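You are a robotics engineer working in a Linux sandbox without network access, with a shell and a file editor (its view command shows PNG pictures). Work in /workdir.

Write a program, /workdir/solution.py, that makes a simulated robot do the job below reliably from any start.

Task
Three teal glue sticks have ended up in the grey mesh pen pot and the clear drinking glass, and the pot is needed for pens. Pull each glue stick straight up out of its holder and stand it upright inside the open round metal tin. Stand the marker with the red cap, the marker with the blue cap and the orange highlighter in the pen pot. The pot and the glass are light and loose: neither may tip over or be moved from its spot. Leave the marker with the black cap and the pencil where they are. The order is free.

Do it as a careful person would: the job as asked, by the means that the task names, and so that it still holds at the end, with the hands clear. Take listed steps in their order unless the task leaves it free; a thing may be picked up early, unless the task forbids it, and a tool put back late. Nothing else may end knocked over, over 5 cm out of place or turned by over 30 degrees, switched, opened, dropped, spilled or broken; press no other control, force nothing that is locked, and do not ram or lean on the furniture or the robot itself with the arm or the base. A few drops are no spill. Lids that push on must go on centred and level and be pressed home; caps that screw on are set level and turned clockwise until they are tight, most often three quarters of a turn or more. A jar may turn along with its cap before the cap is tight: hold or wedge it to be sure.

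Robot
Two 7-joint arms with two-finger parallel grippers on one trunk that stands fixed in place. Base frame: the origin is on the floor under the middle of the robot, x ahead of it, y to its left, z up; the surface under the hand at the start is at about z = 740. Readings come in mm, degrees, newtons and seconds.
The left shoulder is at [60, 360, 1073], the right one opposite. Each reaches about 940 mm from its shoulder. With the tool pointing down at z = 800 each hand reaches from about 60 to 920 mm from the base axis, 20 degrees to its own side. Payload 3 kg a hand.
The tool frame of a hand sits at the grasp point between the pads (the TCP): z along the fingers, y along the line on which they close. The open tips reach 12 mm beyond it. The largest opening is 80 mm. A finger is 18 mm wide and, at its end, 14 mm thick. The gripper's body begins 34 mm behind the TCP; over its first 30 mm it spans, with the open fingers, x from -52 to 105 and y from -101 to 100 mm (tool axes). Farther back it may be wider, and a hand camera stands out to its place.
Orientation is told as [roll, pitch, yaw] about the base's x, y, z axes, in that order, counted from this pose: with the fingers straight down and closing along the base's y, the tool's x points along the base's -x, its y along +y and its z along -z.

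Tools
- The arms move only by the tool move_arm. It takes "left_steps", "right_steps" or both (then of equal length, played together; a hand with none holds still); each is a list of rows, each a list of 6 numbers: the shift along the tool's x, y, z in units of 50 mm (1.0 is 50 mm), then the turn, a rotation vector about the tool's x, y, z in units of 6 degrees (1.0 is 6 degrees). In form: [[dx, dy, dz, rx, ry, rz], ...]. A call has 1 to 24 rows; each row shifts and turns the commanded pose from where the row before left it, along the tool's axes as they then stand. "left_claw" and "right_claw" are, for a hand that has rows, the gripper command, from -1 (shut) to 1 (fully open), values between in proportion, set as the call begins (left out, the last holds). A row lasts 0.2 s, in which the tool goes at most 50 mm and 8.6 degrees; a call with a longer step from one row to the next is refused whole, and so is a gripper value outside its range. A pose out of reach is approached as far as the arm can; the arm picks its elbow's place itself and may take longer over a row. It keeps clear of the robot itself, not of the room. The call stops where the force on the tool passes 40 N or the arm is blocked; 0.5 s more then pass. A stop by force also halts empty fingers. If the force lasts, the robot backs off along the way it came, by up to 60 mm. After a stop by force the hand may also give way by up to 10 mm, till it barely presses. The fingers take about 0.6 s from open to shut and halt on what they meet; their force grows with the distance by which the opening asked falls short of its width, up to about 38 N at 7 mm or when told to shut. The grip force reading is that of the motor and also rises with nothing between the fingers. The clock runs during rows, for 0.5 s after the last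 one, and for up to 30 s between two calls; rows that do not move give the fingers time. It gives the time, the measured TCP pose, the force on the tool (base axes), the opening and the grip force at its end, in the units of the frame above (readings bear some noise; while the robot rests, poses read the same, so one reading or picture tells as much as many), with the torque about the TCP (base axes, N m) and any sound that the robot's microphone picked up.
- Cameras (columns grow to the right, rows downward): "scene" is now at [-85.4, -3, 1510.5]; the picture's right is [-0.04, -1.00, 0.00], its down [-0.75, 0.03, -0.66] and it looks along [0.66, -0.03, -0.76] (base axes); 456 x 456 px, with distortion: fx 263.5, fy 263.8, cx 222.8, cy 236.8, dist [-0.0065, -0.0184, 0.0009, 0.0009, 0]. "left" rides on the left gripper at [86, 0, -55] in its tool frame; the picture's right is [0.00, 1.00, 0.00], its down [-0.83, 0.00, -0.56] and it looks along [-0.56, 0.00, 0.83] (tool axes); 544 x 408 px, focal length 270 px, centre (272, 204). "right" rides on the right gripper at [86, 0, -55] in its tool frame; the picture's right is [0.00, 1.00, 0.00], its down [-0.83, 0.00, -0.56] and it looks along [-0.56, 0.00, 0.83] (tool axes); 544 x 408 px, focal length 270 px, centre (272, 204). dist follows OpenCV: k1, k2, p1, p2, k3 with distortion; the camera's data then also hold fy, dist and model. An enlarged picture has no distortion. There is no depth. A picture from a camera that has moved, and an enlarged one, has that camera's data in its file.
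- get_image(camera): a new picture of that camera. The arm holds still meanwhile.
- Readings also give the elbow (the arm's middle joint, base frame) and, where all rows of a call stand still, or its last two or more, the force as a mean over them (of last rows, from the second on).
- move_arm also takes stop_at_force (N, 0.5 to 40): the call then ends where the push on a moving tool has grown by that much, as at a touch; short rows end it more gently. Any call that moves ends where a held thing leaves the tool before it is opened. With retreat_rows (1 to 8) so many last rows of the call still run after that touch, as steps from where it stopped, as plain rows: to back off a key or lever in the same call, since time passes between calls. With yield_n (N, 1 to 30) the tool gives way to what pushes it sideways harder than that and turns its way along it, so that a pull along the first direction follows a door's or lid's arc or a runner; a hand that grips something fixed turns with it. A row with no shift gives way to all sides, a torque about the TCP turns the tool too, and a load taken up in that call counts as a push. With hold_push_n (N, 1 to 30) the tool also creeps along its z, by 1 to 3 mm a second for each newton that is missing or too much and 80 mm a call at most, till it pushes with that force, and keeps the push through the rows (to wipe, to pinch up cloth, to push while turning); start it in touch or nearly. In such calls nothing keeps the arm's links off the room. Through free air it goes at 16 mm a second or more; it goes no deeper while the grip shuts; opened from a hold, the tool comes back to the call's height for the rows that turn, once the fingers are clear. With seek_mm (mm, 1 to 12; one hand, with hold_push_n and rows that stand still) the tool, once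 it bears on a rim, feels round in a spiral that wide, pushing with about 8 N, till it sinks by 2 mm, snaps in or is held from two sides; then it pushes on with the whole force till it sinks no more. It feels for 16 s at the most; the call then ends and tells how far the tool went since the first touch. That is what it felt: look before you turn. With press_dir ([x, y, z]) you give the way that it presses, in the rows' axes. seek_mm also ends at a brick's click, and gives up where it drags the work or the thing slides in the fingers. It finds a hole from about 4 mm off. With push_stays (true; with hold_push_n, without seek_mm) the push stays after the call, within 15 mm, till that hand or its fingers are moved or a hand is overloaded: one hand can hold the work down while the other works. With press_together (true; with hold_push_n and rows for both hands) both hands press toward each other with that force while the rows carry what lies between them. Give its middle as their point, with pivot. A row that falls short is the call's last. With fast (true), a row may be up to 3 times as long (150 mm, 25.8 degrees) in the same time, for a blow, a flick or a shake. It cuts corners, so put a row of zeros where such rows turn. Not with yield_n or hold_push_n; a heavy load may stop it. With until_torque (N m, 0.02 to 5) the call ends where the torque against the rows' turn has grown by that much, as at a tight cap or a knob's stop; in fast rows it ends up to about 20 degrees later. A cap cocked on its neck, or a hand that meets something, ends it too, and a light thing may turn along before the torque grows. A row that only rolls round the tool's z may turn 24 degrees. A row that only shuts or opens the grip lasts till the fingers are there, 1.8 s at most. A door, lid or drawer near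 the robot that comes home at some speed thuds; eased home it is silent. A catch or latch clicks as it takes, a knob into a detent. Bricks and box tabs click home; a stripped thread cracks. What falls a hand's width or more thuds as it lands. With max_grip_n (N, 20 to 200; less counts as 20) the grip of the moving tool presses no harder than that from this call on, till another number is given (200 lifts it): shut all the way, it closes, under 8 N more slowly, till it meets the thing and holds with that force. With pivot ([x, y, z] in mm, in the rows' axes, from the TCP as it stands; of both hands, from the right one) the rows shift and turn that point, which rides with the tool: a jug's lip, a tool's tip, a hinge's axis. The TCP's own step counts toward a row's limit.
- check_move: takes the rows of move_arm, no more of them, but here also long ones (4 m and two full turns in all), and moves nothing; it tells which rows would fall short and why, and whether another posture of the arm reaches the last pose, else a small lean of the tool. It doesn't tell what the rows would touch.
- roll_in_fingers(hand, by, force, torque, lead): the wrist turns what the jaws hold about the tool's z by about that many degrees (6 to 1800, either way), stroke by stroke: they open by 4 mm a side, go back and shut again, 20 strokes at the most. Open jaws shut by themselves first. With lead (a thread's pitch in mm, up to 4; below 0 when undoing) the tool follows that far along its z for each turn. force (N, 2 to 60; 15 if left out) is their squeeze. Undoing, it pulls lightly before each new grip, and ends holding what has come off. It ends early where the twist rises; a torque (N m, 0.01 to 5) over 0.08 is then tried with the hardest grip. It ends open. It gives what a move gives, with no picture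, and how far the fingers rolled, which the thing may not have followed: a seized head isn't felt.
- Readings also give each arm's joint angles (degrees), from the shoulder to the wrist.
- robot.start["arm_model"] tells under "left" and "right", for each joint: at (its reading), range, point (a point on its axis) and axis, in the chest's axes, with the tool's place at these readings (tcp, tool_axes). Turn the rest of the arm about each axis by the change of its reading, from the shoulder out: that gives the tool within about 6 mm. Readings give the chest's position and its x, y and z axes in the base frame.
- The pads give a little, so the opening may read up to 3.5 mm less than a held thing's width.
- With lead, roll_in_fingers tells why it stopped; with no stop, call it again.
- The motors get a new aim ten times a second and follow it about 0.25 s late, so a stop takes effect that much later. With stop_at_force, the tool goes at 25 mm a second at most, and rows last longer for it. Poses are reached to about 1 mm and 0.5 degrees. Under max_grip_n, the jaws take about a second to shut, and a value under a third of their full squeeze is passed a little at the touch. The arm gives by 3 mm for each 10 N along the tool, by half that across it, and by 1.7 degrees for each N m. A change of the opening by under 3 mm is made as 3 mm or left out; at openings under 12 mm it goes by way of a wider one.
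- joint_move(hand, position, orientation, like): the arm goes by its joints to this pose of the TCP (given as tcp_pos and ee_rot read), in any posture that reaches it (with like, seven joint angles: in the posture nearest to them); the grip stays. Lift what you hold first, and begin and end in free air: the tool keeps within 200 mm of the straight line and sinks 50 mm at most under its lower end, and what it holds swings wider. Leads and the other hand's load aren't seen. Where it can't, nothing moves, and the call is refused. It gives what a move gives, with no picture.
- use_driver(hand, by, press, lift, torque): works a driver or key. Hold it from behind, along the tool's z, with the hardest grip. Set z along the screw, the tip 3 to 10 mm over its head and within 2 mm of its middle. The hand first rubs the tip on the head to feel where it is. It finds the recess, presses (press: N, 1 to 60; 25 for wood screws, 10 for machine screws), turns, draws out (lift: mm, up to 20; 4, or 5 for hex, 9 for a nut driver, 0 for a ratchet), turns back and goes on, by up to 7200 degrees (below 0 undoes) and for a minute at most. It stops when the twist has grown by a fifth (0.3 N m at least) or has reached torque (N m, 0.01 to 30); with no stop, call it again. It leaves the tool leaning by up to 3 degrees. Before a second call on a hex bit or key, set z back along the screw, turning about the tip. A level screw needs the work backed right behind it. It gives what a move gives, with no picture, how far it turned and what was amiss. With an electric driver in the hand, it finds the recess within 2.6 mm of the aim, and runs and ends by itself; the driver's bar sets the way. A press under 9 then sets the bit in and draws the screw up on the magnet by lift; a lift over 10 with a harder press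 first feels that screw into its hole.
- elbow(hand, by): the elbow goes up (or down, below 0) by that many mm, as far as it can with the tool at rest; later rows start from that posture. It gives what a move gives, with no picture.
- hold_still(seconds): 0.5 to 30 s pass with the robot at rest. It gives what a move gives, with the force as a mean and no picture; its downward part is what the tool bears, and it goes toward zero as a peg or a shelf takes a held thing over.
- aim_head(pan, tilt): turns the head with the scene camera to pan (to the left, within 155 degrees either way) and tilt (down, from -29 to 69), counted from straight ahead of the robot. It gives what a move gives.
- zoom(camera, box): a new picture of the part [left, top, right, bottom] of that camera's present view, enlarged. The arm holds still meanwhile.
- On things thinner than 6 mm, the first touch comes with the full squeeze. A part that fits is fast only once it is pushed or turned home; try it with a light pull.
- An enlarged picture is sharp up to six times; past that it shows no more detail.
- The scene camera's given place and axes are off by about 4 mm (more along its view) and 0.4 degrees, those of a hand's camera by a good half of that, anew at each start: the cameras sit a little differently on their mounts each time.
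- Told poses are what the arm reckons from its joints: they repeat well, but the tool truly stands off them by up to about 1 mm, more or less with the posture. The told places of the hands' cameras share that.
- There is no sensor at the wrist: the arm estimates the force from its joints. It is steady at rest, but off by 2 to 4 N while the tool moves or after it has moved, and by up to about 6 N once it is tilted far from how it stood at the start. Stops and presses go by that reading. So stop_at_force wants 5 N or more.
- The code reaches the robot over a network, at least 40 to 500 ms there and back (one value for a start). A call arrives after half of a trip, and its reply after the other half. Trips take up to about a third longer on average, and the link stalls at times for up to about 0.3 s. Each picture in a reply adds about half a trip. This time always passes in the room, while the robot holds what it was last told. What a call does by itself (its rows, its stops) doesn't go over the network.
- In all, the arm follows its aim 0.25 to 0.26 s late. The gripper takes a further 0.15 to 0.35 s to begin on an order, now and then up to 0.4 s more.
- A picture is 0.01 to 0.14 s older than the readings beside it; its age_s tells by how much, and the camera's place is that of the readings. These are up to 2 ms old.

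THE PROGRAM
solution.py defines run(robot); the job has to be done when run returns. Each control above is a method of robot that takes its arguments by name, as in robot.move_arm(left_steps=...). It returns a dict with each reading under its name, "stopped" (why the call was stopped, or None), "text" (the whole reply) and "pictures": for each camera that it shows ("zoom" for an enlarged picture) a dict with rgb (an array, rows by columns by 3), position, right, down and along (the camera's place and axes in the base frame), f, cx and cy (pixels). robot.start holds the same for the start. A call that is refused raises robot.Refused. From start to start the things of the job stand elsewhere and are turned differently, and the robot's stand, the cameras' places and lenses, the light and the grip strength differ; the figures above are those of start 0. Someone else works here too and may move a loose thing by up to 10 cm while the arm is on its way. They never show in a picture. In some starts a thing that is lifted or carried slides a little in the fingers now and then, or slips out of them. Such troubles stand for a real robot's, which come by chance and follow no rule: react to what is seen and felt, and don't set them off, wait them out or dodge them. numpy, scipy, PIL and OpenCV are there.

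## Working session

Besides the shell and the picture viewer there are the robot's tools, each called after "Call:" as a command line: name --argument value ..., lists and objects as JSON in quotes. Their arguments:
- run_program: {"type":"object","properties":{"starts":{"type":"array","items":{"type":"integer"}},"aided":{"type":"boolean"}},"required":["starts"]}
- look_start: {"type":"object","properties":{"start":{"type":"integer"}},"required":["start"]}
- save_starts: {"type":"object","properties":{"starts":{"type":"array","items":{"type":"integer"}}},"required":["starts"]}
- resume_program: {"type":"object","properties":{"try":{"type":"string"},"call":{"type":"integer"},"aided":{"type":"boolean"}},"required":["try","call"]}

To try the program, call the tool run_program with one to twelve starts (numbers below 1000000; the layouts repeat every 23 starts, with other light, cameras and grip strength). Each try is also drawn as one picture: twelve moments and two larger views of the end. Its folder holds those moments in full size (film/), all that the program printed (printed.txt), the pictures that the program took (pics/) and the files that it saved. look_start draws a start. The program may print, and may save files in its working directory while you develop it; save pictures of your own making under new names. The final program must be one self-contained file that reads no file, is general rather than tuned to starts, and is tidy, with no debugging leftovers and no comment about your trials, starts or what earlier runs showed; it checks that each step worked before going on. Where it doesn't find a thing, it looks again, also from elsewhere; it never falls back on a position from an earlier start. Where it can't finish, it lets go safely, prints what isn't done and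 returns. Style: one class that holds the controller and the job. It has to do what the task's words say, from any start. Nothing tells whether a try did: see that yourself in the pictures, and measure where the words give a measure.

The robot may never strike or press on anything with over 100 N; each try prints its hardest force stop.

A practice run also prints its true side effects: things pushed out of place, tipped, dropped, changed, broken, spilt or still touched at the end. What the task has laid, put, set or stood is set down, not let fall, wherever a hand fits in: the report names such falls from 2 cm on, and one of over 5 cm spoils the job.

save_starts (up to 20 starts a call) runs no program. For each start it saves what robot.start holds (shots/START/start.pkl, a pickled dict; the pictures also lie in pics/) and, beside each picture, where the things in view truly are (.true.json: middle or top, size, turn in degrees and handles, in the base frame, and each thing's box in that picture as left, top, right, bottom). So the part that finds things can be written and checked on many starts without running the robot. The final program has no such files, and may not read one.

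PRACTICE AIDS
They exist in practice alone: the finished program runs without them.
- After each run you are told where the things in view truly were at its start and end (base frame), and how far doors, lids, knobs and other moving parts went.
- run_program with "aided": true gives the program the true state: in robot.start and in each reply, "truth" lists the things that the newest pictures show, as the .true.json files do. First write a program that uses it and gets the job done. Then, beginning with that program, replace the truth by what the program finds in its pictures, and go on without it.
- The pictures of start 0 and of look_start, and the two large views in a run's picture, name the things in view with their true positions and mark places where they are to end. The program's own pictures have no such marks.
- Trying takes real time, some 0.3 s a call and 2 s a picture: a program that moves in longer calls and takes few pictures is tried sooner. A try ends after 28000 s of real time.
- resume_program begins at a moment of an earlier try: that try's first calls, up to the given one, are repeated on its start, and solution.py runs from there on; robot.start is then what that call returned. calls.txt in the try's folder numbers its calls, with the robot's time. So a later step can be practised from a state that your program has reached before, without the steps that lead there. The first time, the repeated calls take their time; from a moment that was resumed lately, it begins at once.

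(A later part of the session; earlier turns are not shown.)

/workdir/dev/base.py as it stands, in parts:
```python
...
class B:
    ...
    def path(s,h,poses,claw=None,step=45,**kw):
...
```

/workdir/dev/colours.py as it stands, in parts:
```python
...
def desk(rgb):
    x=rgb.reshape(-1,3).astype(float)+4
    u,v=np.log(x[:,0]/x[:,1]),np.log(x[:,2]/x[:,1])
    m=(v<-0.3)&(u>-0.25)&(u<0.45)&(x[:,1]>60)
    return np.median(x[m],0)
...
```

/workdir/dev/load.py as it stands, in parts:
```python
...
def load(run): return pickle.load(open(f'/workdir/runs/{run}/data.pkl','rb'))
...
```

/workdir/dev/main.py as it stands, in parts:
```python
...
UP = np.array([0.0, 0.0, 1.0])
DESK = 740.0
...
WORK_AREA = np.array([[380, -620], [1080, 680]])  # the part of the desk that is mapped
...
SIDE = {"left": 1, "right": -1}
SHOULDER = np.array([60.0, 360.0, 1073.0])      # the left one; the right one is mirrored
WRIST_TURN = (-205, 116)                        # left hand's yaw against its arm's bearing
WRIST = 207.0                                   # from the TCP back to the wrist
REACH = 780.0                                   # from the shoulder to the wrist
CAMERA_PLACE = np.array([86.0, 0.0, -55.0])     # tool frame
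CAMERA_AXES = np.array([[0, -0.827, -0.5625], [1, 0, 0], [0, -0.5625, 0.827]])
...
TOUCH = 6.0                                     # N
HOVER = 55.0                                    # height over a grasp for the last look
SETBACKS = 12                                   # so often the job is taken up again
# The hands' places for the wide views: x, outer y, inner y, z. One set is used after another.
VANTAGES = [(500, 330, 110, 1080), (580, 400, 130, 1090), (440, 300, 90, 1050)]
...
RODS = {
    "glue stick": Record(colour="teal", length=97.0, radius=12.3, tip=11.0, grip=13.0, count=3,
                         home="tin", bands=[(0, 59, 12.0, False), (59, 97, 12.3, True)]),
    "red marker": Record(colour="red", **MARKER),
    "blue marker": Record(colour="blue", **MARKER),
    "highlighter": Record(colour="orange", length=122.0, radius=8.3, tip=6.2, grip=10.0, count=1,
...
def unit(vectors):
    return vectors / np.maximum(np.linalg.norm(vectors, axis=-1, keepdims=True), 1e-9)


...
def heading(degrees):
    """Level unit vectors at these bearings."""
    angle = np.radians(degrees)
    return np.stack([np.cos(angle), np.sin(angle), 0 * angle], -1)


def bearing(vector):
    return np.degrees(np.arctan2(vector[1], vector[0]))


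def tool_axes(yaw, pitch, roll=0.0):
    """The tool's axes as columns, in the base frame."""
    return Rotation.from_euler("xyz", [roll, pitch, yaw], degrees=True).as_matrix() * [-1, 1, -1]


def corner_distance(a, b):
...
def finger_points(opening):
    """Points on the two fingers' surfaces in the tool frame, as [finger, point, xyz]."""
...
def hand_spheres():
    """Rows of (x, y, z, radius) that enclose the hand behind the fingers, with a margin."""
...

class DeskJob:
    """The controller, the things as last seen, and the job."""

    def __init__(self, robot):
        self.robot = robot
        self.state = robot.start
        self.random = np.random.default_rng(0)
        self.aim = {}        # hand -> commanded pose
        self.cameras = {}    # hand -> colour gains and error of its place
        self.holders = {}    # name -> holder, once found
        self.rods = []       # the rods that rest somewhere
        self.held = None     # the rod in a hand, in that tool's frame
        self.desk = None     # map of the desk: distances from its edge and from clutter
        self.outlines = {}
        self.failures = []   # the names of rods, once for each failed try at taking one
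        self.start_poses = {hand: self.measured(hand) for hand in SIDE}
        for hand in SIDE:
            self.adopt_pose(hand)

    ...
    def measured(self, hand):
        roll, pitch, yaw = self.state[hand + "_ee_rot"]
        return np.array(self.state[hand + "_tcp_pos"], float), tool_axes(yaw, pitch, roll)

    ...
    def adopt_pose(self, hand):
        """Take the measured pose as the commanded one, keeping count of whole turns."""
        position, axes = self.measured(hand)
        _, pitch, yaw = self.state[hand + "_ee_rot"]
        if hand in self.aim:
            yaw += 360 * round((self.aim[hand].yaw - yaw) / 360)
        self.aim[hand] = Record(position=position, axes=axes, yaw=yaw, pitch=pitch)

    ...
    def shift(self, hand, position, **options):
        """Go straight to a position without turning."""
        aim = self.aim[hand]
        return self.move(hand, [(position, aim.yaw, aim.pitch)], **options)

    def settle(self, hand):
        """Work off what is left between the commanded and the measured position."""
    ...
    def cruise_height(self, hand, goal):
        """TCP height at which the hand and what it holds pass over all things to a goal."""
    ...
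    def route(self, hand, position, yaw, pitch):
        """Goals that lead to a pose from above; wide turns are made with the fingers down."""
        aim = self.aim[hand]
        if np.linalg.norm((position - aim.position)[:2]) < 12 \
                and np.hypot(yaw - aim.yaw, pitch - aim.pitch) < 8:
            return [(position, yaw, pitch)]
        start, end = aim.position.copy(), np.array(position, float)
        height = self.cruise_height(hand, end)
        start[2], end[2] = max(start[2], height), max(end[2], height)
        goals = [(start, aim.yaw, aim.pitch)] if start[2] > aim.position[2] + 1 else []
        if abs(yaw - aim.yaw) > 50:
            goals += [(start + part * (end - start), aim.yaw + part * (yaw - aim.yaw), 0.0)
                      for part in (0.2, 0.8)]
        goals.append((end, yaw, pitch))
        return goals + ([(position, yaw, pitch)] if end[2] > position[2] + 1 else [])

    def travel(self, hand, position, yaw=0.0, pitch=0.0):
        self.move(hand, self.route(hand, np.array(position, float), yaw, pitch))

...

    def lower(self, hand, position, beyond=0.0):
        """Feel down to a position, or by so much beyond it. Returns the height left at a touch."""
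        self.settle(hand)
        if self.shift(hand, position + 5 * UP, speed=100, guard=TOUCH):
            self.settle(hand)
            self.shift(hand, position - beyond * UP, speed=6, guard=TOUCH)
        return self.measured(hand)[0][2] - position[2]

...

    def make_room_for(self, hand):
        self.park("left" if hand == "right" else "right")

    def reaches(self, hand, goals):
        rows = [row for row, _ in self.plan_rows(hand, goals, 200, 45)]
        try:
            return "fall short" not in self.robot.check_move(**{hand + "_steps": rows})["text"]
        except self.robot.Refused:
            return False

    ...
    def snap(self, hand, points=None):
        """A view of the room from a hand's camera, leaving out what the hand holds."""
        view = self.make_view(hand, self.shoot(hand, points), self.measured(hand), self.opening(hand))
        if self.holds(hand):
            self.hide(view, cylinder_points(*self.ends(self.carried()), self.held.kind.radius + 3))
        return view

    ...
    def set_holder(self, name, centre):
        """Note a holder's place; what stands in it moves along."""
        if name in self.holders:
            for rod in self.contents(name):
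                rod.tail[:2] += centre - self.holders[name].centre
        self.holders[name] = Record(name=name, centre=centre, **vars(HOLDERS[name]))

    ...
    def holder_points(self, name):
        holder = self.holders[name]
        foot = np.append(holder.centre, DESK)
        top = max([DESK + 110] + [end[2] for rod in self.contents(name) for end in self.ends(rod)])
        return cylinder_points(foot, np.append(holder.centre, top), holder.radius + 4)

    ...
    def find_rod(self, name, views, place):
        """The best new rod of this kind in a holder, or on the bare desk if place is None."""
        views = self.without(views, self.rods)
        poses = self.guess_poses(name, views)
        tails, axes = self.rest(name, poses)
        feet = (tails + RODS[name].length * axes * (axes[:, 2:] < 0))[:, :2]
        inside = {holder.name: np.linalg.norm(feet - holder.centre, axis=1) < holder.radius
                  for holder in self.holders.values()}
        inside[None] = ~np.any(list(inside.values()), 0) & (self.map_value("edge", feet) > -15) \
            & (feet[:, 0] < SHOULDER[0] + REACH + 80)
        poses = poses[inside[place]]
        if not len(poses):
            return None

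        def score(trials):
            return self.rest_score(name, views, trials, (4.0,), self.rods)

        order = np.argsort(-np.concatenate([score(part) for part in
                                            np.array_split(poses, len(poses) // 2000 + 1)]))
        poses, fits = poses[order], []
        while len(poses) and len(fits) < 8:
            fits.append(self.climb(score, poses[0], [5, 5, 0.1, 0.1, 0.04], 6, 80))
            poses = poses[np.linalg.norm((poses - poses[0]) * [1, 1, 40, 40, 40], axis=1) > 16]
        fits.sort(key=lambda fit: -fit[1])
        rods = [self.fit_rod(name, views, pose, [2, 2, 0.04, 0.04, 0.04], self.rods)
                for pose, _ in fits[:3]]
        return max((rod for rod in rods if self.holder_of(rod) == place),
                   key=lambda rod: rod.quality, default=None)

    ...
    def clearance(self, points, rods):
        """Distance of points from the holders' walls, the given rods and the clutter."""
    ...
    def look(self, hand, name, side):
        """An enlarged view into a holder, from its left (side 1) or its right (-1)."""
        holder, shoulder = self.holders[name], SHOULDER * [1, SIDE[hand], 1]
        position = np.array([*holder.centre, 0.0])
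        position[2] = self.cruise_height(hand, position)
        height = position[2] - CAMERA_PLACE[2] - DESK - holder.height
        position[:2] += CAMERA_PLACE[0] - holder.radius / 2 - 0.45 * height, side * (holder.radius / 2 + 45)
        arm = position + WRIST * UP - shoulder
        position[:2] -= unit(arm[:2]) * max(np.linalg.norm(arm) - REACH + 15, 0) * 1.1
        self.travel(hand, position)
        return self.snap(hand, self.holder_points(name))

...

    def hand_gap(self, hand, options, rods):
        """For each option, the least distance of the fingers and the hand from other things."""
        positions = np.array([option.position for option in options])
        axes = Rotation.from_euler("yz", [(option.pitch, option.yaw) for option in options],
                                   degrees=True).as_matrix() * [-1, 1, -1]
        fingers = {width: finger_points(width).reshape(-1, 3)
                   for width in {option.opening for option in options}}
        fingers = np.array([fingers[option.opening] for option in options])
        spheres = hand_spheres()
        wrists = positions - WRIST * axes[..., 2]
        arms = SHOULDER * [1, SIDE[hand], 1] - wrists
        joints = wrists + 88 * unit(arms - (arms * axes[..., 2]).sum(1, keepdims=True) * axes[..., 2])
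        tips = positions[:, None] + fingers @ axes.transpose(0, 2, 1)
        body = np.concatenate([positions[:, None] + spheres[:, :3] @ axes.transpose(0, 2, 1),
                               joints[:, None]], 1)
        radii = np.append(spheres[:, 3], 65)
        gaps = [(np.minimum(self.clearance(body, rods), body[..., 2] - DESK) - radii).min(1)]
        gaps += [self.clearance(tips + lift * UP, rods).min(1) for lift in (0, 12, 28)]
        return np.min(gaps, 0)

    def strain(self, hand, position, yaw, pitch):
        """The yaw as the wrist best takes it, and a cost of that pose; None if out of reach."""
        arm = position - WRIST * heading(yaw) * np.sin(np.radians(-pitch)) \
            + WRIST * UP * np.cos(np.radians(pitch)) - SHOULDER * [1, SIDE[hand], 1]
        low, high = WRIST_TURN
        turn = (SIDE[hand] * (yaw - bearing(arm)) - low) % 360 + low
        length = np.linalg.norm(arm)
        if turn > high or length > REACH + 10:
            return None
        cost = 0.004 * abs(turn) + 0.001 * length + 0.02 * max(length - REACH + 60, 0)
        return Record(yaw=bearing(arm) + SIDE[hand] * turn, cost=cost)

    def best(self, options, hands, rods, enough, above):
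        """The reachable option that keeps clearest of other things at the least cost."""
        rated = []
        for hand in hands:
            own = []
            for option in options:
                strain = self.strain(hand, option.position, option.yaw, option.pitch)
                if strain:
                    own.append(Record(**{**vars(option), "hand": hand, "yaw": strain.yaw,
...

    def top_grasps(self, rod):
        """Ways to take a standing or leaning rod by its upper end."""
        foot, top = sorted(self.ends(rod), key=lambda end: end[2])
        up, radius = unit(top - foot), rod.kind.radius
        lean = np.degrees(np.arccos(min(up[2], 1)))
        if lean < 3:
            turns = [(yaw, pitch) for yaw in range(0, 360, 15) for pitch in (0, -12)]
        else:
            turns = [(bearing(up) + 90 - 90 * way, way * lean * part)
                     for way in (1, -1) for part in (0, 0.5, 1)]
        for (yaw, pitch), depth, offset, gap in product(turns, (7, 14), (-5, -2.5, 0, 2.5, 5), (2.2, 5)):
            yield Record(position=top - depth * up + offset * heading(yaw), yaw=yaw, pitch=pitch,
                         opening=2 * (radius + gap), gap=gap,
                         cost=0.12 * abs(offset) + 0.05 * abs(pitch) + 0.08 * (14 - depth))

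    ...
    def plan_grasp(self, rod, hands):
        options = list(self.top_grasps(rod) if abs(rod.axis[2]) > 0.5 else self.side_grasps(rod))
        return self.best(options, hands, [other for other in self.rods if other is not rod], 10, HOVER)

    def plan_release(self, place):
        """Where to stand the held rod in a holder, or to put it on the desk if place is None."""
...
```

```bash
cd /workdir/dev; python3 - <<'E'
from load import *
for r in ['010_start0']+['011_start%d'%i for i in (1,2,4,7,10,15,18,21)]:
    L=load(r)['log']
    for a,b in zip(L,L[1:]):
        if b[8]:
            print(r[4:],b[0],b[2][0],'z %.1f->%.1f'%(a[3][2],b[3][2]),'rot',[round(x) for x in b[4]],'w',round(b[5]),'F',a[6],b[6],'q',b[7],b[8][:42])
E
```

```text
start0 77 r z 839.4->834.2 rot [0, 0, 10] w 24 F [-0.8, -0.4, 1.8] [-1.1, -0.2, 3.4] q [8, 32, 2, 111, -2, 37, 1] stopped in row 8 (right hand): the force o
start0 98 r z 835.3->902.3 rot [0, 0, 0] w 0 F [-1.7, 0.4, 1.7] [-1.5, -0.6, 0.2] q [-2, 32, -1, 99, 1, 49, -4] stopped in row 5 (right hand): the held th
start0 140 r z 831.4->827.0 rot [0, 0, -50] w 24 F [-1.8, -1.5, 3.5] [-2.5, -0.2, 3.5] q [16, 35, -1, 106, 1, 39, 64] stopped in row 8 (right hand): the force o
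start0 172 l z 863.3->856.6 rot [0, -55, -30] w 16 F [-0.2, -1.2, 1.4] [-0.7, -1.4, 3.6] q [50, 64, -39, 82, -46, -28, 72] stopped in row 10 (left hand): the force o
start0 203 l z 865.0->860.7 rot [0, -60, -30] w 16 F [-0.5, 0.5, 0.3] [0.1, 0.0, 2.4] q [-17, 70, 56, 87, -148, 23, 97] stopped in row 8 (left hand): the force on
start0 232 l z 866.3->862.9 rot [0, -58, 10] w 16 F [0.4, -2.3, 2.7] [0.8, -2.4, 2.6] q [13, 58, 35, 81, -111, 56, 115] stopped in row 8 (left hand): the force on
start1 35 l z 860.3->850.5 rot [0, 0, -23] w 29 F [0.5, -1.2, 0.1] [0.2, -0.7, -0.3] q [16, 41, 12, 93, -11, 47, 10] stopped in row 2 (left hand): the force on
start1 71 l z 859.9->850.4 rot [0, 0, -17] w 29 F [0.5, -0.8, -0.5] [-0.1, -0.5, -0.2] q [17, 41, 11, 94, -10, 47, 16] stopped in row 2 (left hand): the force on
start1 108 l z 859.1->850.5 rot [0, 0, -34] w 34 F [0.6, -1.1, 0.3] [0.0, 0.2, 0.7] q [14, 41, 15, 93, -13, 48, 0] stopped in row 2 (left hand): the force on
start1 156 l z 860.5->856.7 rot [0, -60, -80] w 15 F [2.6, -0.3, -0.4] [2.1, -1.0, -0.6] q [-13, 45, 34, 104, 70, 35, -131] stopped in row 8 (left hand): the force on
start1 181 l z 865.2->859.1 rot [0, -60, -10] w 19 F [2.1, -1.5, 0.6] [1.3, -1.4, 0.1] q [81, 71, -62, 115, -13, -32, 76] stopped in row 10 (left hand): the force o
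start1 214 l z 761.3->756.3 rot [0, 30, -180] w 19 F [0.0, 0.3, -0.3] [0.8, -0.8, -0.1] q [12, 35, 10, 123, -114, 17, -50] stopped in row 8 (left hand): the force on
start1 265 l z 761.2->756.2 rot [0, 30, 180] w 19 F [1.5, -0.3, -0.5] [1.6, -0.7, 0.5] q [14, 35, 8, 123, -113, 16, -51] stopped in row 8 (left hand): the force on
start1 393 l z 761.0->755.7 rot [0, 30, -180] w 19 F [1.1, -0.3, 0.0] [1.0, -0.9, 0.3] q [13, 35, 9, 123, -114, 16, -49] stopped in row 8 (left hand): the force on
start2 52 r z 840.6->834.5 rot [0, -1, 10] w 24 F [1.8, -0.1, -2.3] [0.1, -1.2, -1.0] q [8, 36, 4, 104, -3, 40, 3] stopped in row 9 (right hand): the force o
start2 86 r z 838.6->834.4 rot [0, -1, 20] w 24 F [1.8, -0.1, -1.8] [1.8, 1.2, 0.2] q [6, 31, 2, 113, -2, 36, -10] stopped in row 8 (right hand): the force o
start2 120 r z 955.6->917.2 rot [0, -4, -10] w 24 F [2.0, 3.1, 0.4] [1.1, 0.6, -1.3] q [11, 22, 4, 114, -4, 41, 27] stopped in row 3 (right hand): the force o
start2 153 r z 835.1->827.6 rot [0, -4, -30] w 24 F [0.1, -0.9, -2.0] [0.3, -0.3, -1.1] q [18, 33, -3, 110, -2, 33, 47] stopped in row 11 (right hand): the force 
start2 216 l z 865.2->859.9 rot [0, -60, -30] w 19 F [0.8, 2.6, 1.0] [0.4, 3.3, 2.0] q [40, 59, -16, 90, -12, -29, 24] stopped in row 10 (left hand): the force o
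start2 247 l z 860.2->856.3 rot [0, -60, -30] w 16 F [0.8, 2.6, 0.0] [1.8, 2.8, 1.5] q [35, 55, -5, 98, 0, -32, 5] stopped in row 10 (left hand): the force o
start4 47 r z 838.4->833.9 rot [0, 0, 20] w 24 F [-1.5, 0.2, 0.1] [-1.4, 0.2, 0.9] q [12, 35, 8, 106, -7, 39, 4] stopped in row 9 (right hand): the force o
start4 78 r z 839.1->834.1 rot [0, 0, 20] w 24 F [1.8, 0.9, -1.5] [0.6, 0.6, -0.5] q [12, 29, 5, 117, -5, 35, 1] stopped in row 8 (right hand): the force o
start4 111 r z 832.3->827.1 rot [0, 0, -50] w 24 F [0.0, -1.2, -0.3] [-0.2, 0.8, -1.0] q [21, 33, 2, 111, -2, 36, 75] stopped in row 9 (right hand): the force o
start4 131 l z 980.9->980.7 rot [0, 0, -7] w 0 F [0.3, -1.3, 0.6] [-0.3, -0.1, -0.4] q [23, 24, 3, 100, -2, 57, 19] stopped in row 15 (left hand): the held th
start4 177 r z 868.2->861.2 rot [0, -58, 20] w 19 F [0.2, 1.1, 0.2] [-0.4, 0.2, 0.6] q [60, 56, -37, 108, -4, -32, 38] stopped in row 10 (right hand): the force 
start4 210 l z 867.3->862.8 rot [0, -60, -10] w 16 F [0.0, -1.3, 4.1] [-0.4, -1.3, 4.7] q [65, 54, -34, 114, 21, -32, 22] stopped in row 8 (left hand): the force on
start4 242 r z 864.2->857.3 rot [0, -59, 10] w 16 F [1.0, -0.1, 0.2] [0.7, -0.4, -0.1] q [72, 58, -44, 117, 11, -31, 39] stopped in row 11 (right hand): the force 
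start7 49 r z 837.7->833.7 rot [0, 0, 20] w 24 F [0.4, 1.4, 1.7] [-0.5, -0.8, 2.8] q [10, 36, 5, 105, -5, 40, -2] stopped in row 8 (right hand): the force o
start7 78 r z 838.8->833.8 rot [0, 0, 20] w 24 F [0.4, 0.8, 1.5] [0.4, 0.4, 1.7] q [10, 30, 3, 114, -2, 36, -6] stopped in row 9 (right hand): the force o
start7 111 r z 831.8->827.1 rot [0, 1, -30] w 25 F [0.1, -1.6, 1.8] [1.1, -0.6, 2.7] q [17, 33, 1, 110, -1, 37, 49] stopped in row 9 (right hand): the force o
start7 244 l z 861.3->856.6 rot [0, -58, -20] w 15 F [1.1, 4.4, 2.1] [1.6, 5.1, 1.9] q [50, 58, -30, 97, -6, -27, 33] stopped in row 10 (left hand): the force o
start7 275 l z 862.9->859.3 rot [0, -59, -40] w 16 F [1.5, 4.8, 1.8] [2.5, 5.8, 3.0] q [-16, 70, 57, 101, 19, -29, -73] stopped in row 7 (left hand): the force on
start7 299 l z 863.9->859.8 rot [0, -60, 20] w 19 F [-0.6, 1.8, 1.1] [0.4, 3.1, 1.9] q [84, 80, -65, 91, 12, 16, 75] stopped in row 8 (left hand): the force on
start10 68 r z 833.5->894.1 rot [0, 0, 0] w 0 F [-0.7, 1.1, 0.8] [-0.6, -0.3, 0.6] q [25, 44, 5, 79, -5, 57, 32] stopped in row 4 (right hand): the held th
start10 106 l z 833.7->887.5 rot [0, 0, -15] w 0 F [-1.4, 0.6, 2.9] [-1.0, 0.6, 1.9] q [22, 46, 10, 78, -9, 57, 19] stopped in row 4 (left hand): the held thi
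start10 152 l z 839.3->834.4 rot [0, 0, -40] w 24 F [-0.9, 1.2, 0.3] [-1.1, 0.1, 1.8] q [35, 65, 15, 53, -15, 64, 9] stopped in row 9 (left hand): the force on
start10 180 r z 831.6->827.1 rot [0, 0, 50] w 24 F [-1.0, -0.5, 1.4] [-0.4, 0.6, 0.6] q [12, 30, -2, 115, 2, 34, -40] stopped in row 9 (right hand): the force o
start10 210 r z 930.2->976.1 rot [0, -60, 30] w 0 F [5.3, 1.1, 4.1] [3.8, -0.8, 2.1] q [25, 34, 5, 115, 0, -28, -3] stopped in row 4 (right hand): the held th
start10 407 l z 760.3->755.9 rot [0, 39, 180] w 15 F [-0.8, 1.9, 1.2] [0.2, 2.1, 2.7] q [81, 55, -42, 111, -46, 1, -74] stopped in row 8 (left hand): the force on
start15 34 r z 860.3->850.3 rot [0, 0, -29] w 29 F [-1.3, 0.2, 1.0] [0.5, 0.6, 0.7] q [27, 44, 4, 86, -4, 50, 61] stopped in row 2 (right hand): the force o
start15 67 r z 860.0->850.7 rot [0, 0, -19] w 29 F [-1.2, 0.9, 0.4] [-0.8, 0.4, 1.2] q [28, 44, 2, 86, -2, 50, 50] stopped in row 2 (right hand): the force o
start15 99 r z 859.0->850.4 rot [0, 0, -16] w 35 F [-0.2, -0.6, 0.2] [0.0, 0.3, 0.9] q [33, 44, -3, 86, 3, 50, 45] stopped in row 2 (right hand): the force o
start15 142 l z 860.1->854.9 rot [0, -60, -90] w 15 F [-0.8, 1.7, 0.9] [-0.7, 1.1, 2.2] q [-14, 57, 45, 95, 45, 32, -118] stopped in row 8 (left hand): the force on
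start15 309 l z 762.7->756.5 rot [0, 30, 180] w 16 F [1.8, 2.2, 1.9] [2.2, 2.1, 1.5] q [27, 34, -9, 122, -127, 7, -34] stopped in row 9 (left hand): the force on
start15 460 l z 760.9->756.1 rot [0, 30, -180] w 16 F [2.3, 3.0, 1.8] [0.7, 2.7, 2.3] q [-22, 46, 44, 126, -117, 36, -64] stopped in row 8 (left hand): the force on
start18 34 l z 859.8->850.2 rot [0, 0, -17] w 29 F [0.5, 1.4, -1.1] [-0.5, -0.3, 0.4] q [19, 40, 9, 93, -8, 47, 15] stopped in row 2 (left hand): the force on
start18 67 l z 860.4->850.2 rot [0, 0, -16] w 29 F [0.5, 0.8, -2.2] [0.4, 1.1, -0.4] q [18, 41, 10, 93, -9, 47, 16] stopped in row 2 (left hand): the force on
start18 120 l z 841.2->834.6 rot [0, -1, -40] w 24 F [-1.3, 2.1, -1.8] [-1.4, 2.2, 0.4] q [28, 59, 17, 64, -17, 58, 5] stopped in row 10 (left hand): the force o
start18 150 l z 839.8->834.4 rot [0, 0, -40] w 24 F [-2.3, 0.3, -2.2] [-2.3, 0.5, 0.3] q [24, 50, 19, 81, -18, 52, 8] stopped in row 8 (left hand): the force on
start18 173 r z 834.5->942.0 rot [0, 0, 0] w 0 F [3.3, -1.4, -1.1] [1.8, -2.9, 0.0] q [17, 21, -13, 110, 6, 49, 2] stopped in row 8 (right hand): the held th
start18 408 r z 985.6->763.8 rot [0, 30, 0] w 16 F [2.8, -1.5, -0.5] [3.4, -1.5, 1.2] q [151, -90, -105, 50, -70, 106, 21] stopped in row 13 (right hand): the force 
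start21 35 r z 860.6->849.8 rot [0, 0, -35] w 35 F [-0.9, -0.3, -0.6] [-3.3, 0.2, -0.3] q [25, 48, 0, 79, 0, 53, 60] stopped in row 2 (right hand): the force o
start21 71 r z 860.2->850.1 rot [0, 0, -32] w 35 F [-0.3, -1.5, -0.3] [-0.8, -2.1, -0.8] q [29, 48, -6, 80, 5, 53, 55] stopped in row 2 (right hand): the force o
start21 106 r z 860.3->849.9 rot [0, 0, -32] w 29 F [-1.7, -1.5, -1.0] [-2.3, -0.8, -0.1] q [36, 50, -16, 78, 15, 54, 49] stopped in row 2 (right hand): the force o
start21 247 l z 860.9->854.5 rot [0, -60, -80] w 16 F [-0.6, 3.4, -0.7] [-0.4, 1.6, -0.6] q [-24, 79, 64, 90, -6, 17, -81] stopped in row 10 (left hand): the force o
start21 276 l z 1001.2->954.6 rot [1, -57, -10] w 16 F [-0.3, 1.9, 0.7] [0.8, 1.9, 1.3] q [52, 44, -29, 87, -83, 6, 111] stopped in row 3 (left hand): the force on
start21 308 l z 1001.5->954.3 rot [0, -57, -10] w 16 F [0.4, 1.5, -1.9] [-1.0, 1.7, 1.8] q [71, 53, -50, 97, -24, -8, 68] stopped in row 3 (left hand): the force on
start21 340 l z 1000.9->953.5 rot [0, -58, -10] w 16 F [3.0, 2.7, 0.2] [0.3, 1.9, 0.0] q [73, 56, -46, 97, 17, -8, 31] stopped in row 3 (left hand): the force on
start21 372 l z 1001.5->954.2 rot [0, -57, -10] w 16 F [0.4, 2.0, 1.4] [0.4, 0.7, 1.8] q [74, 57, -44, 94, 46, -6, 3] stopped in row 3 (left hand): the force on
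start21 404 l z 1001.7->954.2 rot [0, -57, -10] w 16 F [0.8, 1.6, 1.2] [2.0, 2.2, 1.9] q [74, 57, -44, 94, 46, -7, 3] stopped in row 3 (left hand): the force on
start21 437 l z 1001.6->954.1 rot [0, -57, -10] w 16 F [-1.1, 2.2, -0.7] [0.2, 0.7, 0.9] q [74, 57, -44, 94, 41, -6, 8] stopped in row 3 (left hand): the force on
start21 448 l z 762.9->757.3 rot [0, 33, -180] w 16 F [2.0, 1.5, 0.1] [0.6, 2.2, 1.8] q [67, 50, -40, 119, -44, -10, -90] stopped in row 7 (left hand): the force on
```

```bash
cd /workdir/dev; python3 - <<'E'
s=open('main.py').read()
def rep(a,b,cnt=1):
    global s
    assert s.count(a)==cnt,(s.count(a),a)
    s=s.replace(a,b)
rep('''WRIST_TURN = (-205, 116)                        # left hand's yaw against its arm's bearing
WRIST = 207.0                                   # from the TCP back to the wrist
REACH = 780.0                                   # from the shoulder to the wrist
''','''UPPER_ARM, FOREARM = 326.6, 392.8
WRIST = np.array([88.0, 207.0])                 # the wrist lies so far beside and behind the TCP
REACH = 700.0                                   # from the shoulder to the wrist
WRIST_TURN = (-200, 112)                        # range of the last joint
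PLAIN_POSTURE = [4, -23, 0, 120, 0, 80, 0]      # joint angles with the elbow up
''')
rep('''SETBACKS = 12                                   # so often the job is taken up again
''','''ROUNDS = 20                                     # so often the job is taken up again
''')
rep('''class DeskJob:
''','''def arm_shape(hand, positions, axes):
    """The wrist's place, distance from the shoulder, bend and turn at tool poses, elbow up."""
    shoulder, along = SHOULDER * [1, SIDE[hand], 1], axes[..., 2]
    flange = positions - WRIST[1] * along
    forearm = unit(flange - shoulder)
    for _ in range(3):
        wrist = flange - WRIST[0] * unit(forearm - (forearm * along).sum(-1, keepdims=True) * along)
        length = np.linalg.norm(wrist - shoulder, axis=-1, keepdims=True)
        cosine = (FOREARM ** 2 + length ** 2 - UPPER_ARM ** 2) / (2 * FOREARM * length)
        dip = np.arccos(np.minimum(cosine, 1)) + 0.21 - np.arcsin((wrist - shoulder)[..., 2:] / length)
        forearm = unit((wrist - shoulder) * [1, 1, 0]) * np.cos(dip) - UP * np.sin(dip)
    x, y, z = np.moveaxis((forearm[..., None] * axes).sum(-2), -1, 0)
    return Record(wrist=wrist, length=length[..., 0], bend=np.degrees(np.arccos(np.clip(z, -1, 1))),
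                  turn=SIDE[hand] * np.degrees(np.arctan2(-y, -x)))


class DeskJob:
''')
open('main.py','w').write(s)
E
python3 - <<'E'
import sys; sys.path.insert(0,'/workdir/dev')
from load import *
import main as M
E=[]
for r in ['010_start0']+['011_start%d'%i for i in (1,2,4,7,10,15,18,21)]:
    for l in load(r)['log']:
        q=l[7]
        a=M.arm_shape(l[2],np.array(l[3]),M.tool_axes(l[4][2],l[4][1],l[4][0]))
        E.append((abs(q[2]),l[4][1],a.bend-abs(q[5]),(a.turn*1+q[6]*(1 if l[2]=='right' else -1)*0+180)%360-180,q[6],a.length,q[3],l[2]=='left',a.bend))
E=np.array(E)
m=E[:,0]<15
print(m.sum(),'bend err',np.percentile(E[m,2],[1,10,50,90,99]))
for left in (0,1):
  for sg in (1,-1):
    k=m&(E[:,7]==left); print(left,sg,np.percentile((E[k,3]-sg*E[k,4]+180)%360-180,[1,10,50,90,99]).round())
o=np.argsort(-E[:,5])[:400:25]; print(E[o][:,[5,6,0,1]].round())
E
```

```text
1326 bend err [-24.09657673  -0.5691494    0.03077687   0.63908688   5.12244549]
0 1 [-5. -3. -1.  3. 21.]
0 -1 [-92. -28.  40.  72. 148.]
1 1 [-171.   -5.   -0.   27.  170.]
1 -1 [-175.  -78.   15.  129.  173.]
[[708.  42.  98.  30.]
 [683.  64.   1.  30.]
 [678.  66.   7.   0.]
 [676.  67.   6.   0.]
 [675.  67.   9.   0.]
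 [673.  68.   6.  -0.]
 [670.  70.   5.   0.]
 [666.  71.   4.  -0.]
 [662.  73.   1.  30.]
 [658.  75.   0.  30.]
 [652.  77.   5.  30.]
 [649.  78.  10.   0.]
 [647.  79.  12.  -0.]
 [645.  79.   7.   0.]
 [641.  99.   7. -60.]
 [634.  83.   4.   0.]]
```

```bash
cd /workdir/dev; python3 - <<'E'
s=open('main.py').read()
def rep(a,b,cnt=1):
    global s
    assert s.count(a)==cnt,(s.count(a),a)
    s=s.replace(a,b)
def between(a,b,new):
    global s
    i=s.index(a); j=s.index(b,i)
    s=s[:i]+new+s[j:]
rep('REACH = 700.0  ','REACH = 705.0  ')
rep('''    """The tool's axes as columns, in the base frame."""
    return Rotation.from_euler("xyz", [roll, pitch, yaw], degrees=True).as_matrix() * [-1, 1, -1]
''','''    """The tool's axes as columns, in the base frame."""
    angles = np.stack(np.broadcast_arrays(roll, pitch, yaw), -1)
    return Rotation.from_euler("xyz", angles, degrees=True).as_matrix() * [-1, 1, -1]
''')
rep('''class DeskJob:
''','''def within_reach(hand, position):
    """This place for a hand that points down, drawn toward the shoulder as far as needed."""
    inward = unit((SHOULDER * [1, SIDE[hand], 1] - position) * [1, 1, 0])
    places = position + np.arange(0, 300, 5.0)[:, None] * inward
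    return places[np.argmax(arm_shape(hand, places, tool_axes(0, 0)).length < REACH - 20)]


class DeskJob:
''')
rep('''        self.failures = []   # the names of rods, once for each failed try at taking one
''','''        self.placed = {name: [] for name in RODS}   # where rods were set down in their holders
        self.failures = []   # the names of rods, once for each failed try at moving one
''')
between('''        if abs(yaw - aim.yaw) > 50:''','''        goals.append((end, yaw, pitch))''','''        if abs(yaw - aim.yaw) > 40:
            goals += [(within_reach(hand, start + part * (end - start)), turn, 0.0)
                      for part, turn in ((0.1, aim.yaw), (0.9, yaw))]
''')
between('''    def lower(self''','''    def make_room_for''','''    def feel_down(self, hand, position):
        """Go straight down to a position. Returns False at a touch that a slow second try confirms."""
        while not self.shift(hand, position, speed=100, guard=TOUCH):
            probe = np.append(position[:2], max(position[2], self.aim[hand].position[2] - 8))
            if not self.shift(hand, probe, speed=8, guard=TOUCH + 2):
                return False
        return True

    def lower(self, hand, position, beyond=0.0):
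        """Feel down to a position, or by so much beyond it. Returns the height left at a touch."""
        self.settle(hand)
        if self.feel_down(hand, position + 5 * UP):
            self.settle(hand)
            self.shift(hand, position - beyond * UP, speed=6, guard=TOUCH)
        return self.measured(hand)[0][2] - position[2]

    def twisted(self, hand):
        """Whether the arm has wound away from its plain posture."""
        angles = self.state[hand + "_joint angles"]
        return abs(angles[2]) > 32 or abs(angles[4]) > 60 or angles[5] < 10

    def park(self, hand):
        """Take a hand to its own side, with the arm in its plain posture."""
        position, aim = np.array([480, 390 * SIDE[hand], 1100.0]), self.aim[hand]
        if np.linalg.norm(aim.position - position) > 10 or abs(aim.yaw) > 5:
            try:
                self.travel(hand, position)
            except RuntimeError:
                if self.aim[hand].position[2] < self.cruise_height(hand, position) + 20:
                    raise
        aim = self.aim[hand]
        if self.twisted(hand) or np.linalg.norm(aim.position - position) > 10 or abs(aim.yaw) > 5:
            self.state = self.robot.joint_move(hand=hand, position=position.tolist(),
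                                               orientation=[0, 0, 0], like=PLAIN_POSTURE)
            del self.aim[hand]
            self.adopt_pose(hand)

''')
between('''        arm = position + WRIST * UP - shoulder''','''        return self.snap(hand, self.holder_points(name))''','''        self.travel(hand, within_reach(hand, position))
''')
rep('''        holder, shoulder = self.holders[name], SHOULDER * [1, SIDE[hand], 1]
''','''        holder = self.holders[name]
''')
rep('''(feet[:, 0] < SHOULDER[0] + REACH + 80)''','''(feet[:, 0] < SHOULDER[0] + REACH + 160)''')
between('''    def hand_gap(''','''    def top_grasps''','''    def hand_gap(self, hand, options, rods):
        """For each option, the least distance of the fingers and the hand from other things."""
        positions = np.array([option.position for option in options])
        axes = tool_axes(*np.array([(option.yaw, option.pitch) for option in options]).T)
        fingers = {width: finger_points(width).reshape(-1, 3)
                   for width in {option.opening for option in options}}
        fingers = np.array([fingers[option.opening] for option in options])
        spheres = hand_spheres()
        tips = positions[:, None] + fingers @ axes.transpose(0, 2, 1)
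        body = np.concatenate([positions[:, None] + spheres[:, :3] @ axes.transpose(0, 2, 1),
                               arm_shape(hand, positions, axes).wrist[:, None]], 1)
        radii = np.append(spheres[:, 3], 65)
        gaps = [(np.minimum(self.clearance(body, rods), body[..., 2] - DESK) - radii).min(1)]
        gaps += [self.clearance(tips + lift * UP, rods).min(1) for lift in (0, 12, 28)]
        return np.min(gaps, 0)

    @staticmethod
    def within_range(hand, options, above):
        """The options that this arm can take, from above too, with the cost of its strain added."""
        positions = np.array([option.position for option in options])
        yaws, pitches = np.array([(option.yaw, option.pitch) for option in options]).T
        axes = tool_axes(yaws, pitches)
        arm, raised = (arm_shape(hand, positions + lift * UP, axes) for lift in (0, above))
        outward = bearing((arm.wrist - SHOULDER * [1, SIDE[hand], 1]).T)
        low, high = WRIST_TURN
        offset = (SIDE[hand] * (yaws - outward) - low) % 360 + low
        turn = offset + (arm.turn - offset + 180) % 360 - 180
        length, bend = np.maximum(arm.length, raised.length), np.minimum(arm.bend, raised.bend)
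        fine = (np.maximum(offset, turn) < high) & (turn > low) & (length < REACH) & (bend > 18)
        cost = 0.004 * abs(offset) + 0.001 * length + 0.025 * np.maximum(length - REACH + 50, 0) \\
            + 0.12 * np.maximum(42 - bend, 0) + 0.05 * np.maximum(turn - high + 20, 0)
        return [Record(**{**vars(options[i]), "hand": hand, "cost": options[i].cost + cost[i],
                          "yaw": outward[i] + SIDE[hand] * offset[i]}) for i in np.flatnonzero(fine)]

    def best(self, options, hands, rods, enough, above):
        """The reachable option that keeps clearest of other things at the least cost."""
        rated = []
        for hand in hands if options else ():
            own = self.within_range(hand, options, above)
            for first in range(0, len(own), 400):
                part = own[first:first + 400]
                for option, gap in zip(part, self.hand_gap(hand, part, rods)):
                    option.gap = min(gap, option.gap)
                    option.merit = min(option.gap, enough) - option.cost
            rated += own
        rated = sorted((option for option in rated if option.gap > -1.5), key=lambda option: -option.merit)
        for _ in range(12):
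            if not rated:
                break
            choice = rated[0]
            self.make_room_for(choice.hand)
            goals = self.route(choice.hand, choice.position + above * UP, choice.yaw, choice.pitch)
            if self.reaches(choice.hand, goals + [(choice.position, choice.yaw, choice.pitch)]):
                return choice
            rated = [option for option in rated if option.hand != choice.hand
                     or np.hypot(option.yaw - choice.yaw, option.pitch - choice.pitch) > 8]
        return None

''')
open('main.py','w').write(s)
E
ls ../shots/2 ../shots/2/pics; python3 -c "
import json
for t in json.load(open('/workdir/shots/2/pics/000_scene.true.json')): print(t)
" | cut -c1-170
```

```text
../shots/2:
pics
start.pkl

../shots/2/pics:
000_left.json
000_left.png
000_left.true.json
000_right.json
000_right.png
000_right.true.json
000_scene.json
000_scene.png
000_scene.true.json
time_s
things
```

```bash
cd /workdir/dev; cat > test_plan.py <<'E'
import json,pickle,sys,glob,numpy as np,cv2
import main as M
from types import SimpleNamespace as NS
def things(k):
    T={}
    for f in glob.glob(f'/workdir/shots/{k}/pics/*.true.json'):
        for t in json.load(open(f))['things']:
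            if 'centre' in t: T[(t['name'],tuple(t['centre']))]=t
    return list(T.values())
def setup(k):
    st=pickle.load(open(f'/workdir/shots/{k}/start.pkl','rb'))
    J=M.DeskJob(NS(start=st)); J.reaches=lambda *a:True; J.make_room_for=lambda h:None
    T=things(k)
    xs,ys=(np.arange(l,h,M.CELL) for l,h in M.WORK_AREA.T)
    cl=np.zeros((len(xs),len(ys)),np.uint8)
    for t in T:
        if 'printer' in t['name']:
            box=cv2.boxPoints(((t['centre'][0],t['centre'][1]),(t['size'][0],t['size'][1]),t['yaw']))
            cv2.fillConvexPoly(cl,((box-M.WORK_AREA[0])/M.CELL)[:,::-1].astype(np.int32),1)
    J.desk={'edge':np.full(cl.shape,200.),'clutter':M.CELL*cv2.distanceTransform(1-cl,cv2.DIST_L2,5) if cl.any() else np.full(cl.shape,999.)}
    for n,h in (('pot','pen pot'),('tin','cable tin'),('glass','tumbler')):
        J.set_holder(n,np.array([t for t in T if t['name']==h][0]['centre'][:2],float))
    return J,T
def rod(name,c,axis):
    k=M.RODS[name]; return NS(name=name,kind=k,tail=np.array(c,float)-k.length/2*axis,axis=axis)
def show(J,g):
    if g is None: return 'NONE'
    a=M.arm_shape(g.hand,g.position,M.tool_axes(g.yaw,g.pitch))
    return f"{g.hand[0]} y{g.yaw:.0f} p{g.pitch:.0f} gap{g.gap:.1f} c{g.cost:.1f} L{a.length:.0f} b{a.bend:.0f} t{a.turn:.0f}"
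def grab(J,r,g):
    axes=M.tool_axes(g.yaw,g.pitch); J.rods=[o for o in J.rods if o is not r]
    J.held=NS(name=r.name,kind=r.kind,hand=g.hand,axis=M.unit(r.axis@axes*[1,0,1]),tail=(r.tail-g.position)@axes*[1,0,1])
def drop(J,s):
    axes=M.tool_axes(s.yaw,s.pitch); h=J.held
    J.rods.append(NS(name=h.name,kind=h.kind,tail=s.position+axes@h.tail,axis=axes@h.axis)); J.held=None
if __name__=='__main__':
  for k in (map(int,sys.argv[1:]) if len(sys.argv)>1 else range(23)):
    J,T=setup(k)
    P=[t for t in T if t['name'] in('marker pen','highlighter')]
    print(k,'pot',J.holders['pot'].centre,len(P),'printer' if J.desk['clutter'].min()<1 else '')
    J.rods=[rod('highlighter' if t['name']=='highlighter' else 'red marker',t['centre'],M.heading(t['yaw'])) for t in P]
    for r in list(J.rods):
        g=J.plan_grasp(r,M.SIDE); o=f"   {r.name[:3]} {(r.tail+r.kind.length/2*r.axis)[:2].round()} az{M.bearing(r.axis):.0f}: {show(J,g)}"
        if g:
            grab(J,r,g); s=J.plan_release('pot'); o+='  ->  '+show(J,s)
            if s: drop(J,s)
            J.held=None
        print(o)
E
python3 test_plan.py
```

```text
0 pot [740. -50.] 3 
   red [652.  79.] az-124: l y56 p30 gap12.0 c0.9 L625 b57 t48  ->  l y-80 p-60 gap5.8 c0.0 L653 b46 t-120
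   hig [599. 368.] az81: l y81 p30 gap12.0 c0.8 L523 b47 t37  ->  l y-80 p-60 gap5.9 c0.6 L634 b47 t-125
   red [710. 292.] az7: l y7 p22 gap12.0 c2.7 L701 b80 t9  ->  l y-50 p-68 gap3.8 c3.7 L611 b29 t-154
1 pot [690.  50.] 3 
   red [559.  76.] az-131: l y-131 p30 gap12.0 c1.3 L510 b38 t-45  ->  l y-70 p-60 gap5.8 c-0.1 L568 b43 t-136
   hig [649. 388.] az39: l y39 p30 gap12.0 c0.8 L650 b74 t22  ->  l y-70 p-60 gap5.9 c0.5 L550 b45 t-139
   red [608. 226.] az88: l y88 p30 gap12.0 c1.4 L500 b38 t44  ->  l y-50 p-60 gap3.7 c3.5 L534 b30 t-152
2 pot [740. -50.] 3 
   red [779.  71.] az-73: l y-73 p0 gap12.0 c14.1 L704 b58 t-50  ->  NONE
   hig [682.  66.] az82: l y82 p30 gap12.0 c1.0 L597 b42 t61  ->  l y-80 p-60 gap5.9 c0.0 L653 b46 t-121
   red [672. 314.] az-47: l y-47 p30 gap12.0 c1.0 L662 b74 t-27  ->  l y-80 p-60 gap5.8 c0.6 L633 b47 t-124Traceback (most recent call last):
  File "/workdir/dev/test_plan.py", line 38, in <module>
    J,T=setup(k)
        ~~~~~^^^
  File "/workdir/dev/test_plan.py", line 18, in setup
    box=cv2.boxPoints(((t['centre'][0],t['centre'][1]),(t['size'][0],t['size'][1]),t['yaw']))
                                                        ~^^^^^^^^
KeyError: 'size'
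```

```bash
cd /workdir/dev; python3 -c "
from test_plan import *
for k in (0,3,5):
  for t in things(k):
    if 'print' in t['name'] or 'size' not in t: print(k,t)
print(sorted({t['name'] for k in range(23) for t in things(k)}))
"
```

```text
3 {'name': 'printer test button', 'centre': [878.0, 421.0, 913.0], 'handles': [[878.0, 421.0, 915.0]], 'moves': 'slides', 'axis': [0.0, 0.0, -1.0], 'now': -0.0, 'shut_open': [0.0, 2.0], 'box': [361, 310, 373, 319]}
3 {'name': 'printer stop button', 'centre': [896.0, 399.0, 913.0], 'handles': [[896.0, 399.0, 915.0]], 'moves': 'slides', 'axis': [0.0, 0.0, -1.0], 'now': -0.0, 'shut_open': [0.0, 2.0], 'box': [344, 317, 356, 325]}
['backing of the cables sticker', 'backing of the explore sticker', 'backing of the hello sticker', 'cable tin', 'clear cables sticker', 'clear explore sticker', 'clear hello sticker', 'glue stick', 'highlighter', 'lake photo', 'marker pen', 'pen pot', 'printer power button', 'printer scan button', 'printer stop button', 'printer test button', 'tumbler']
```

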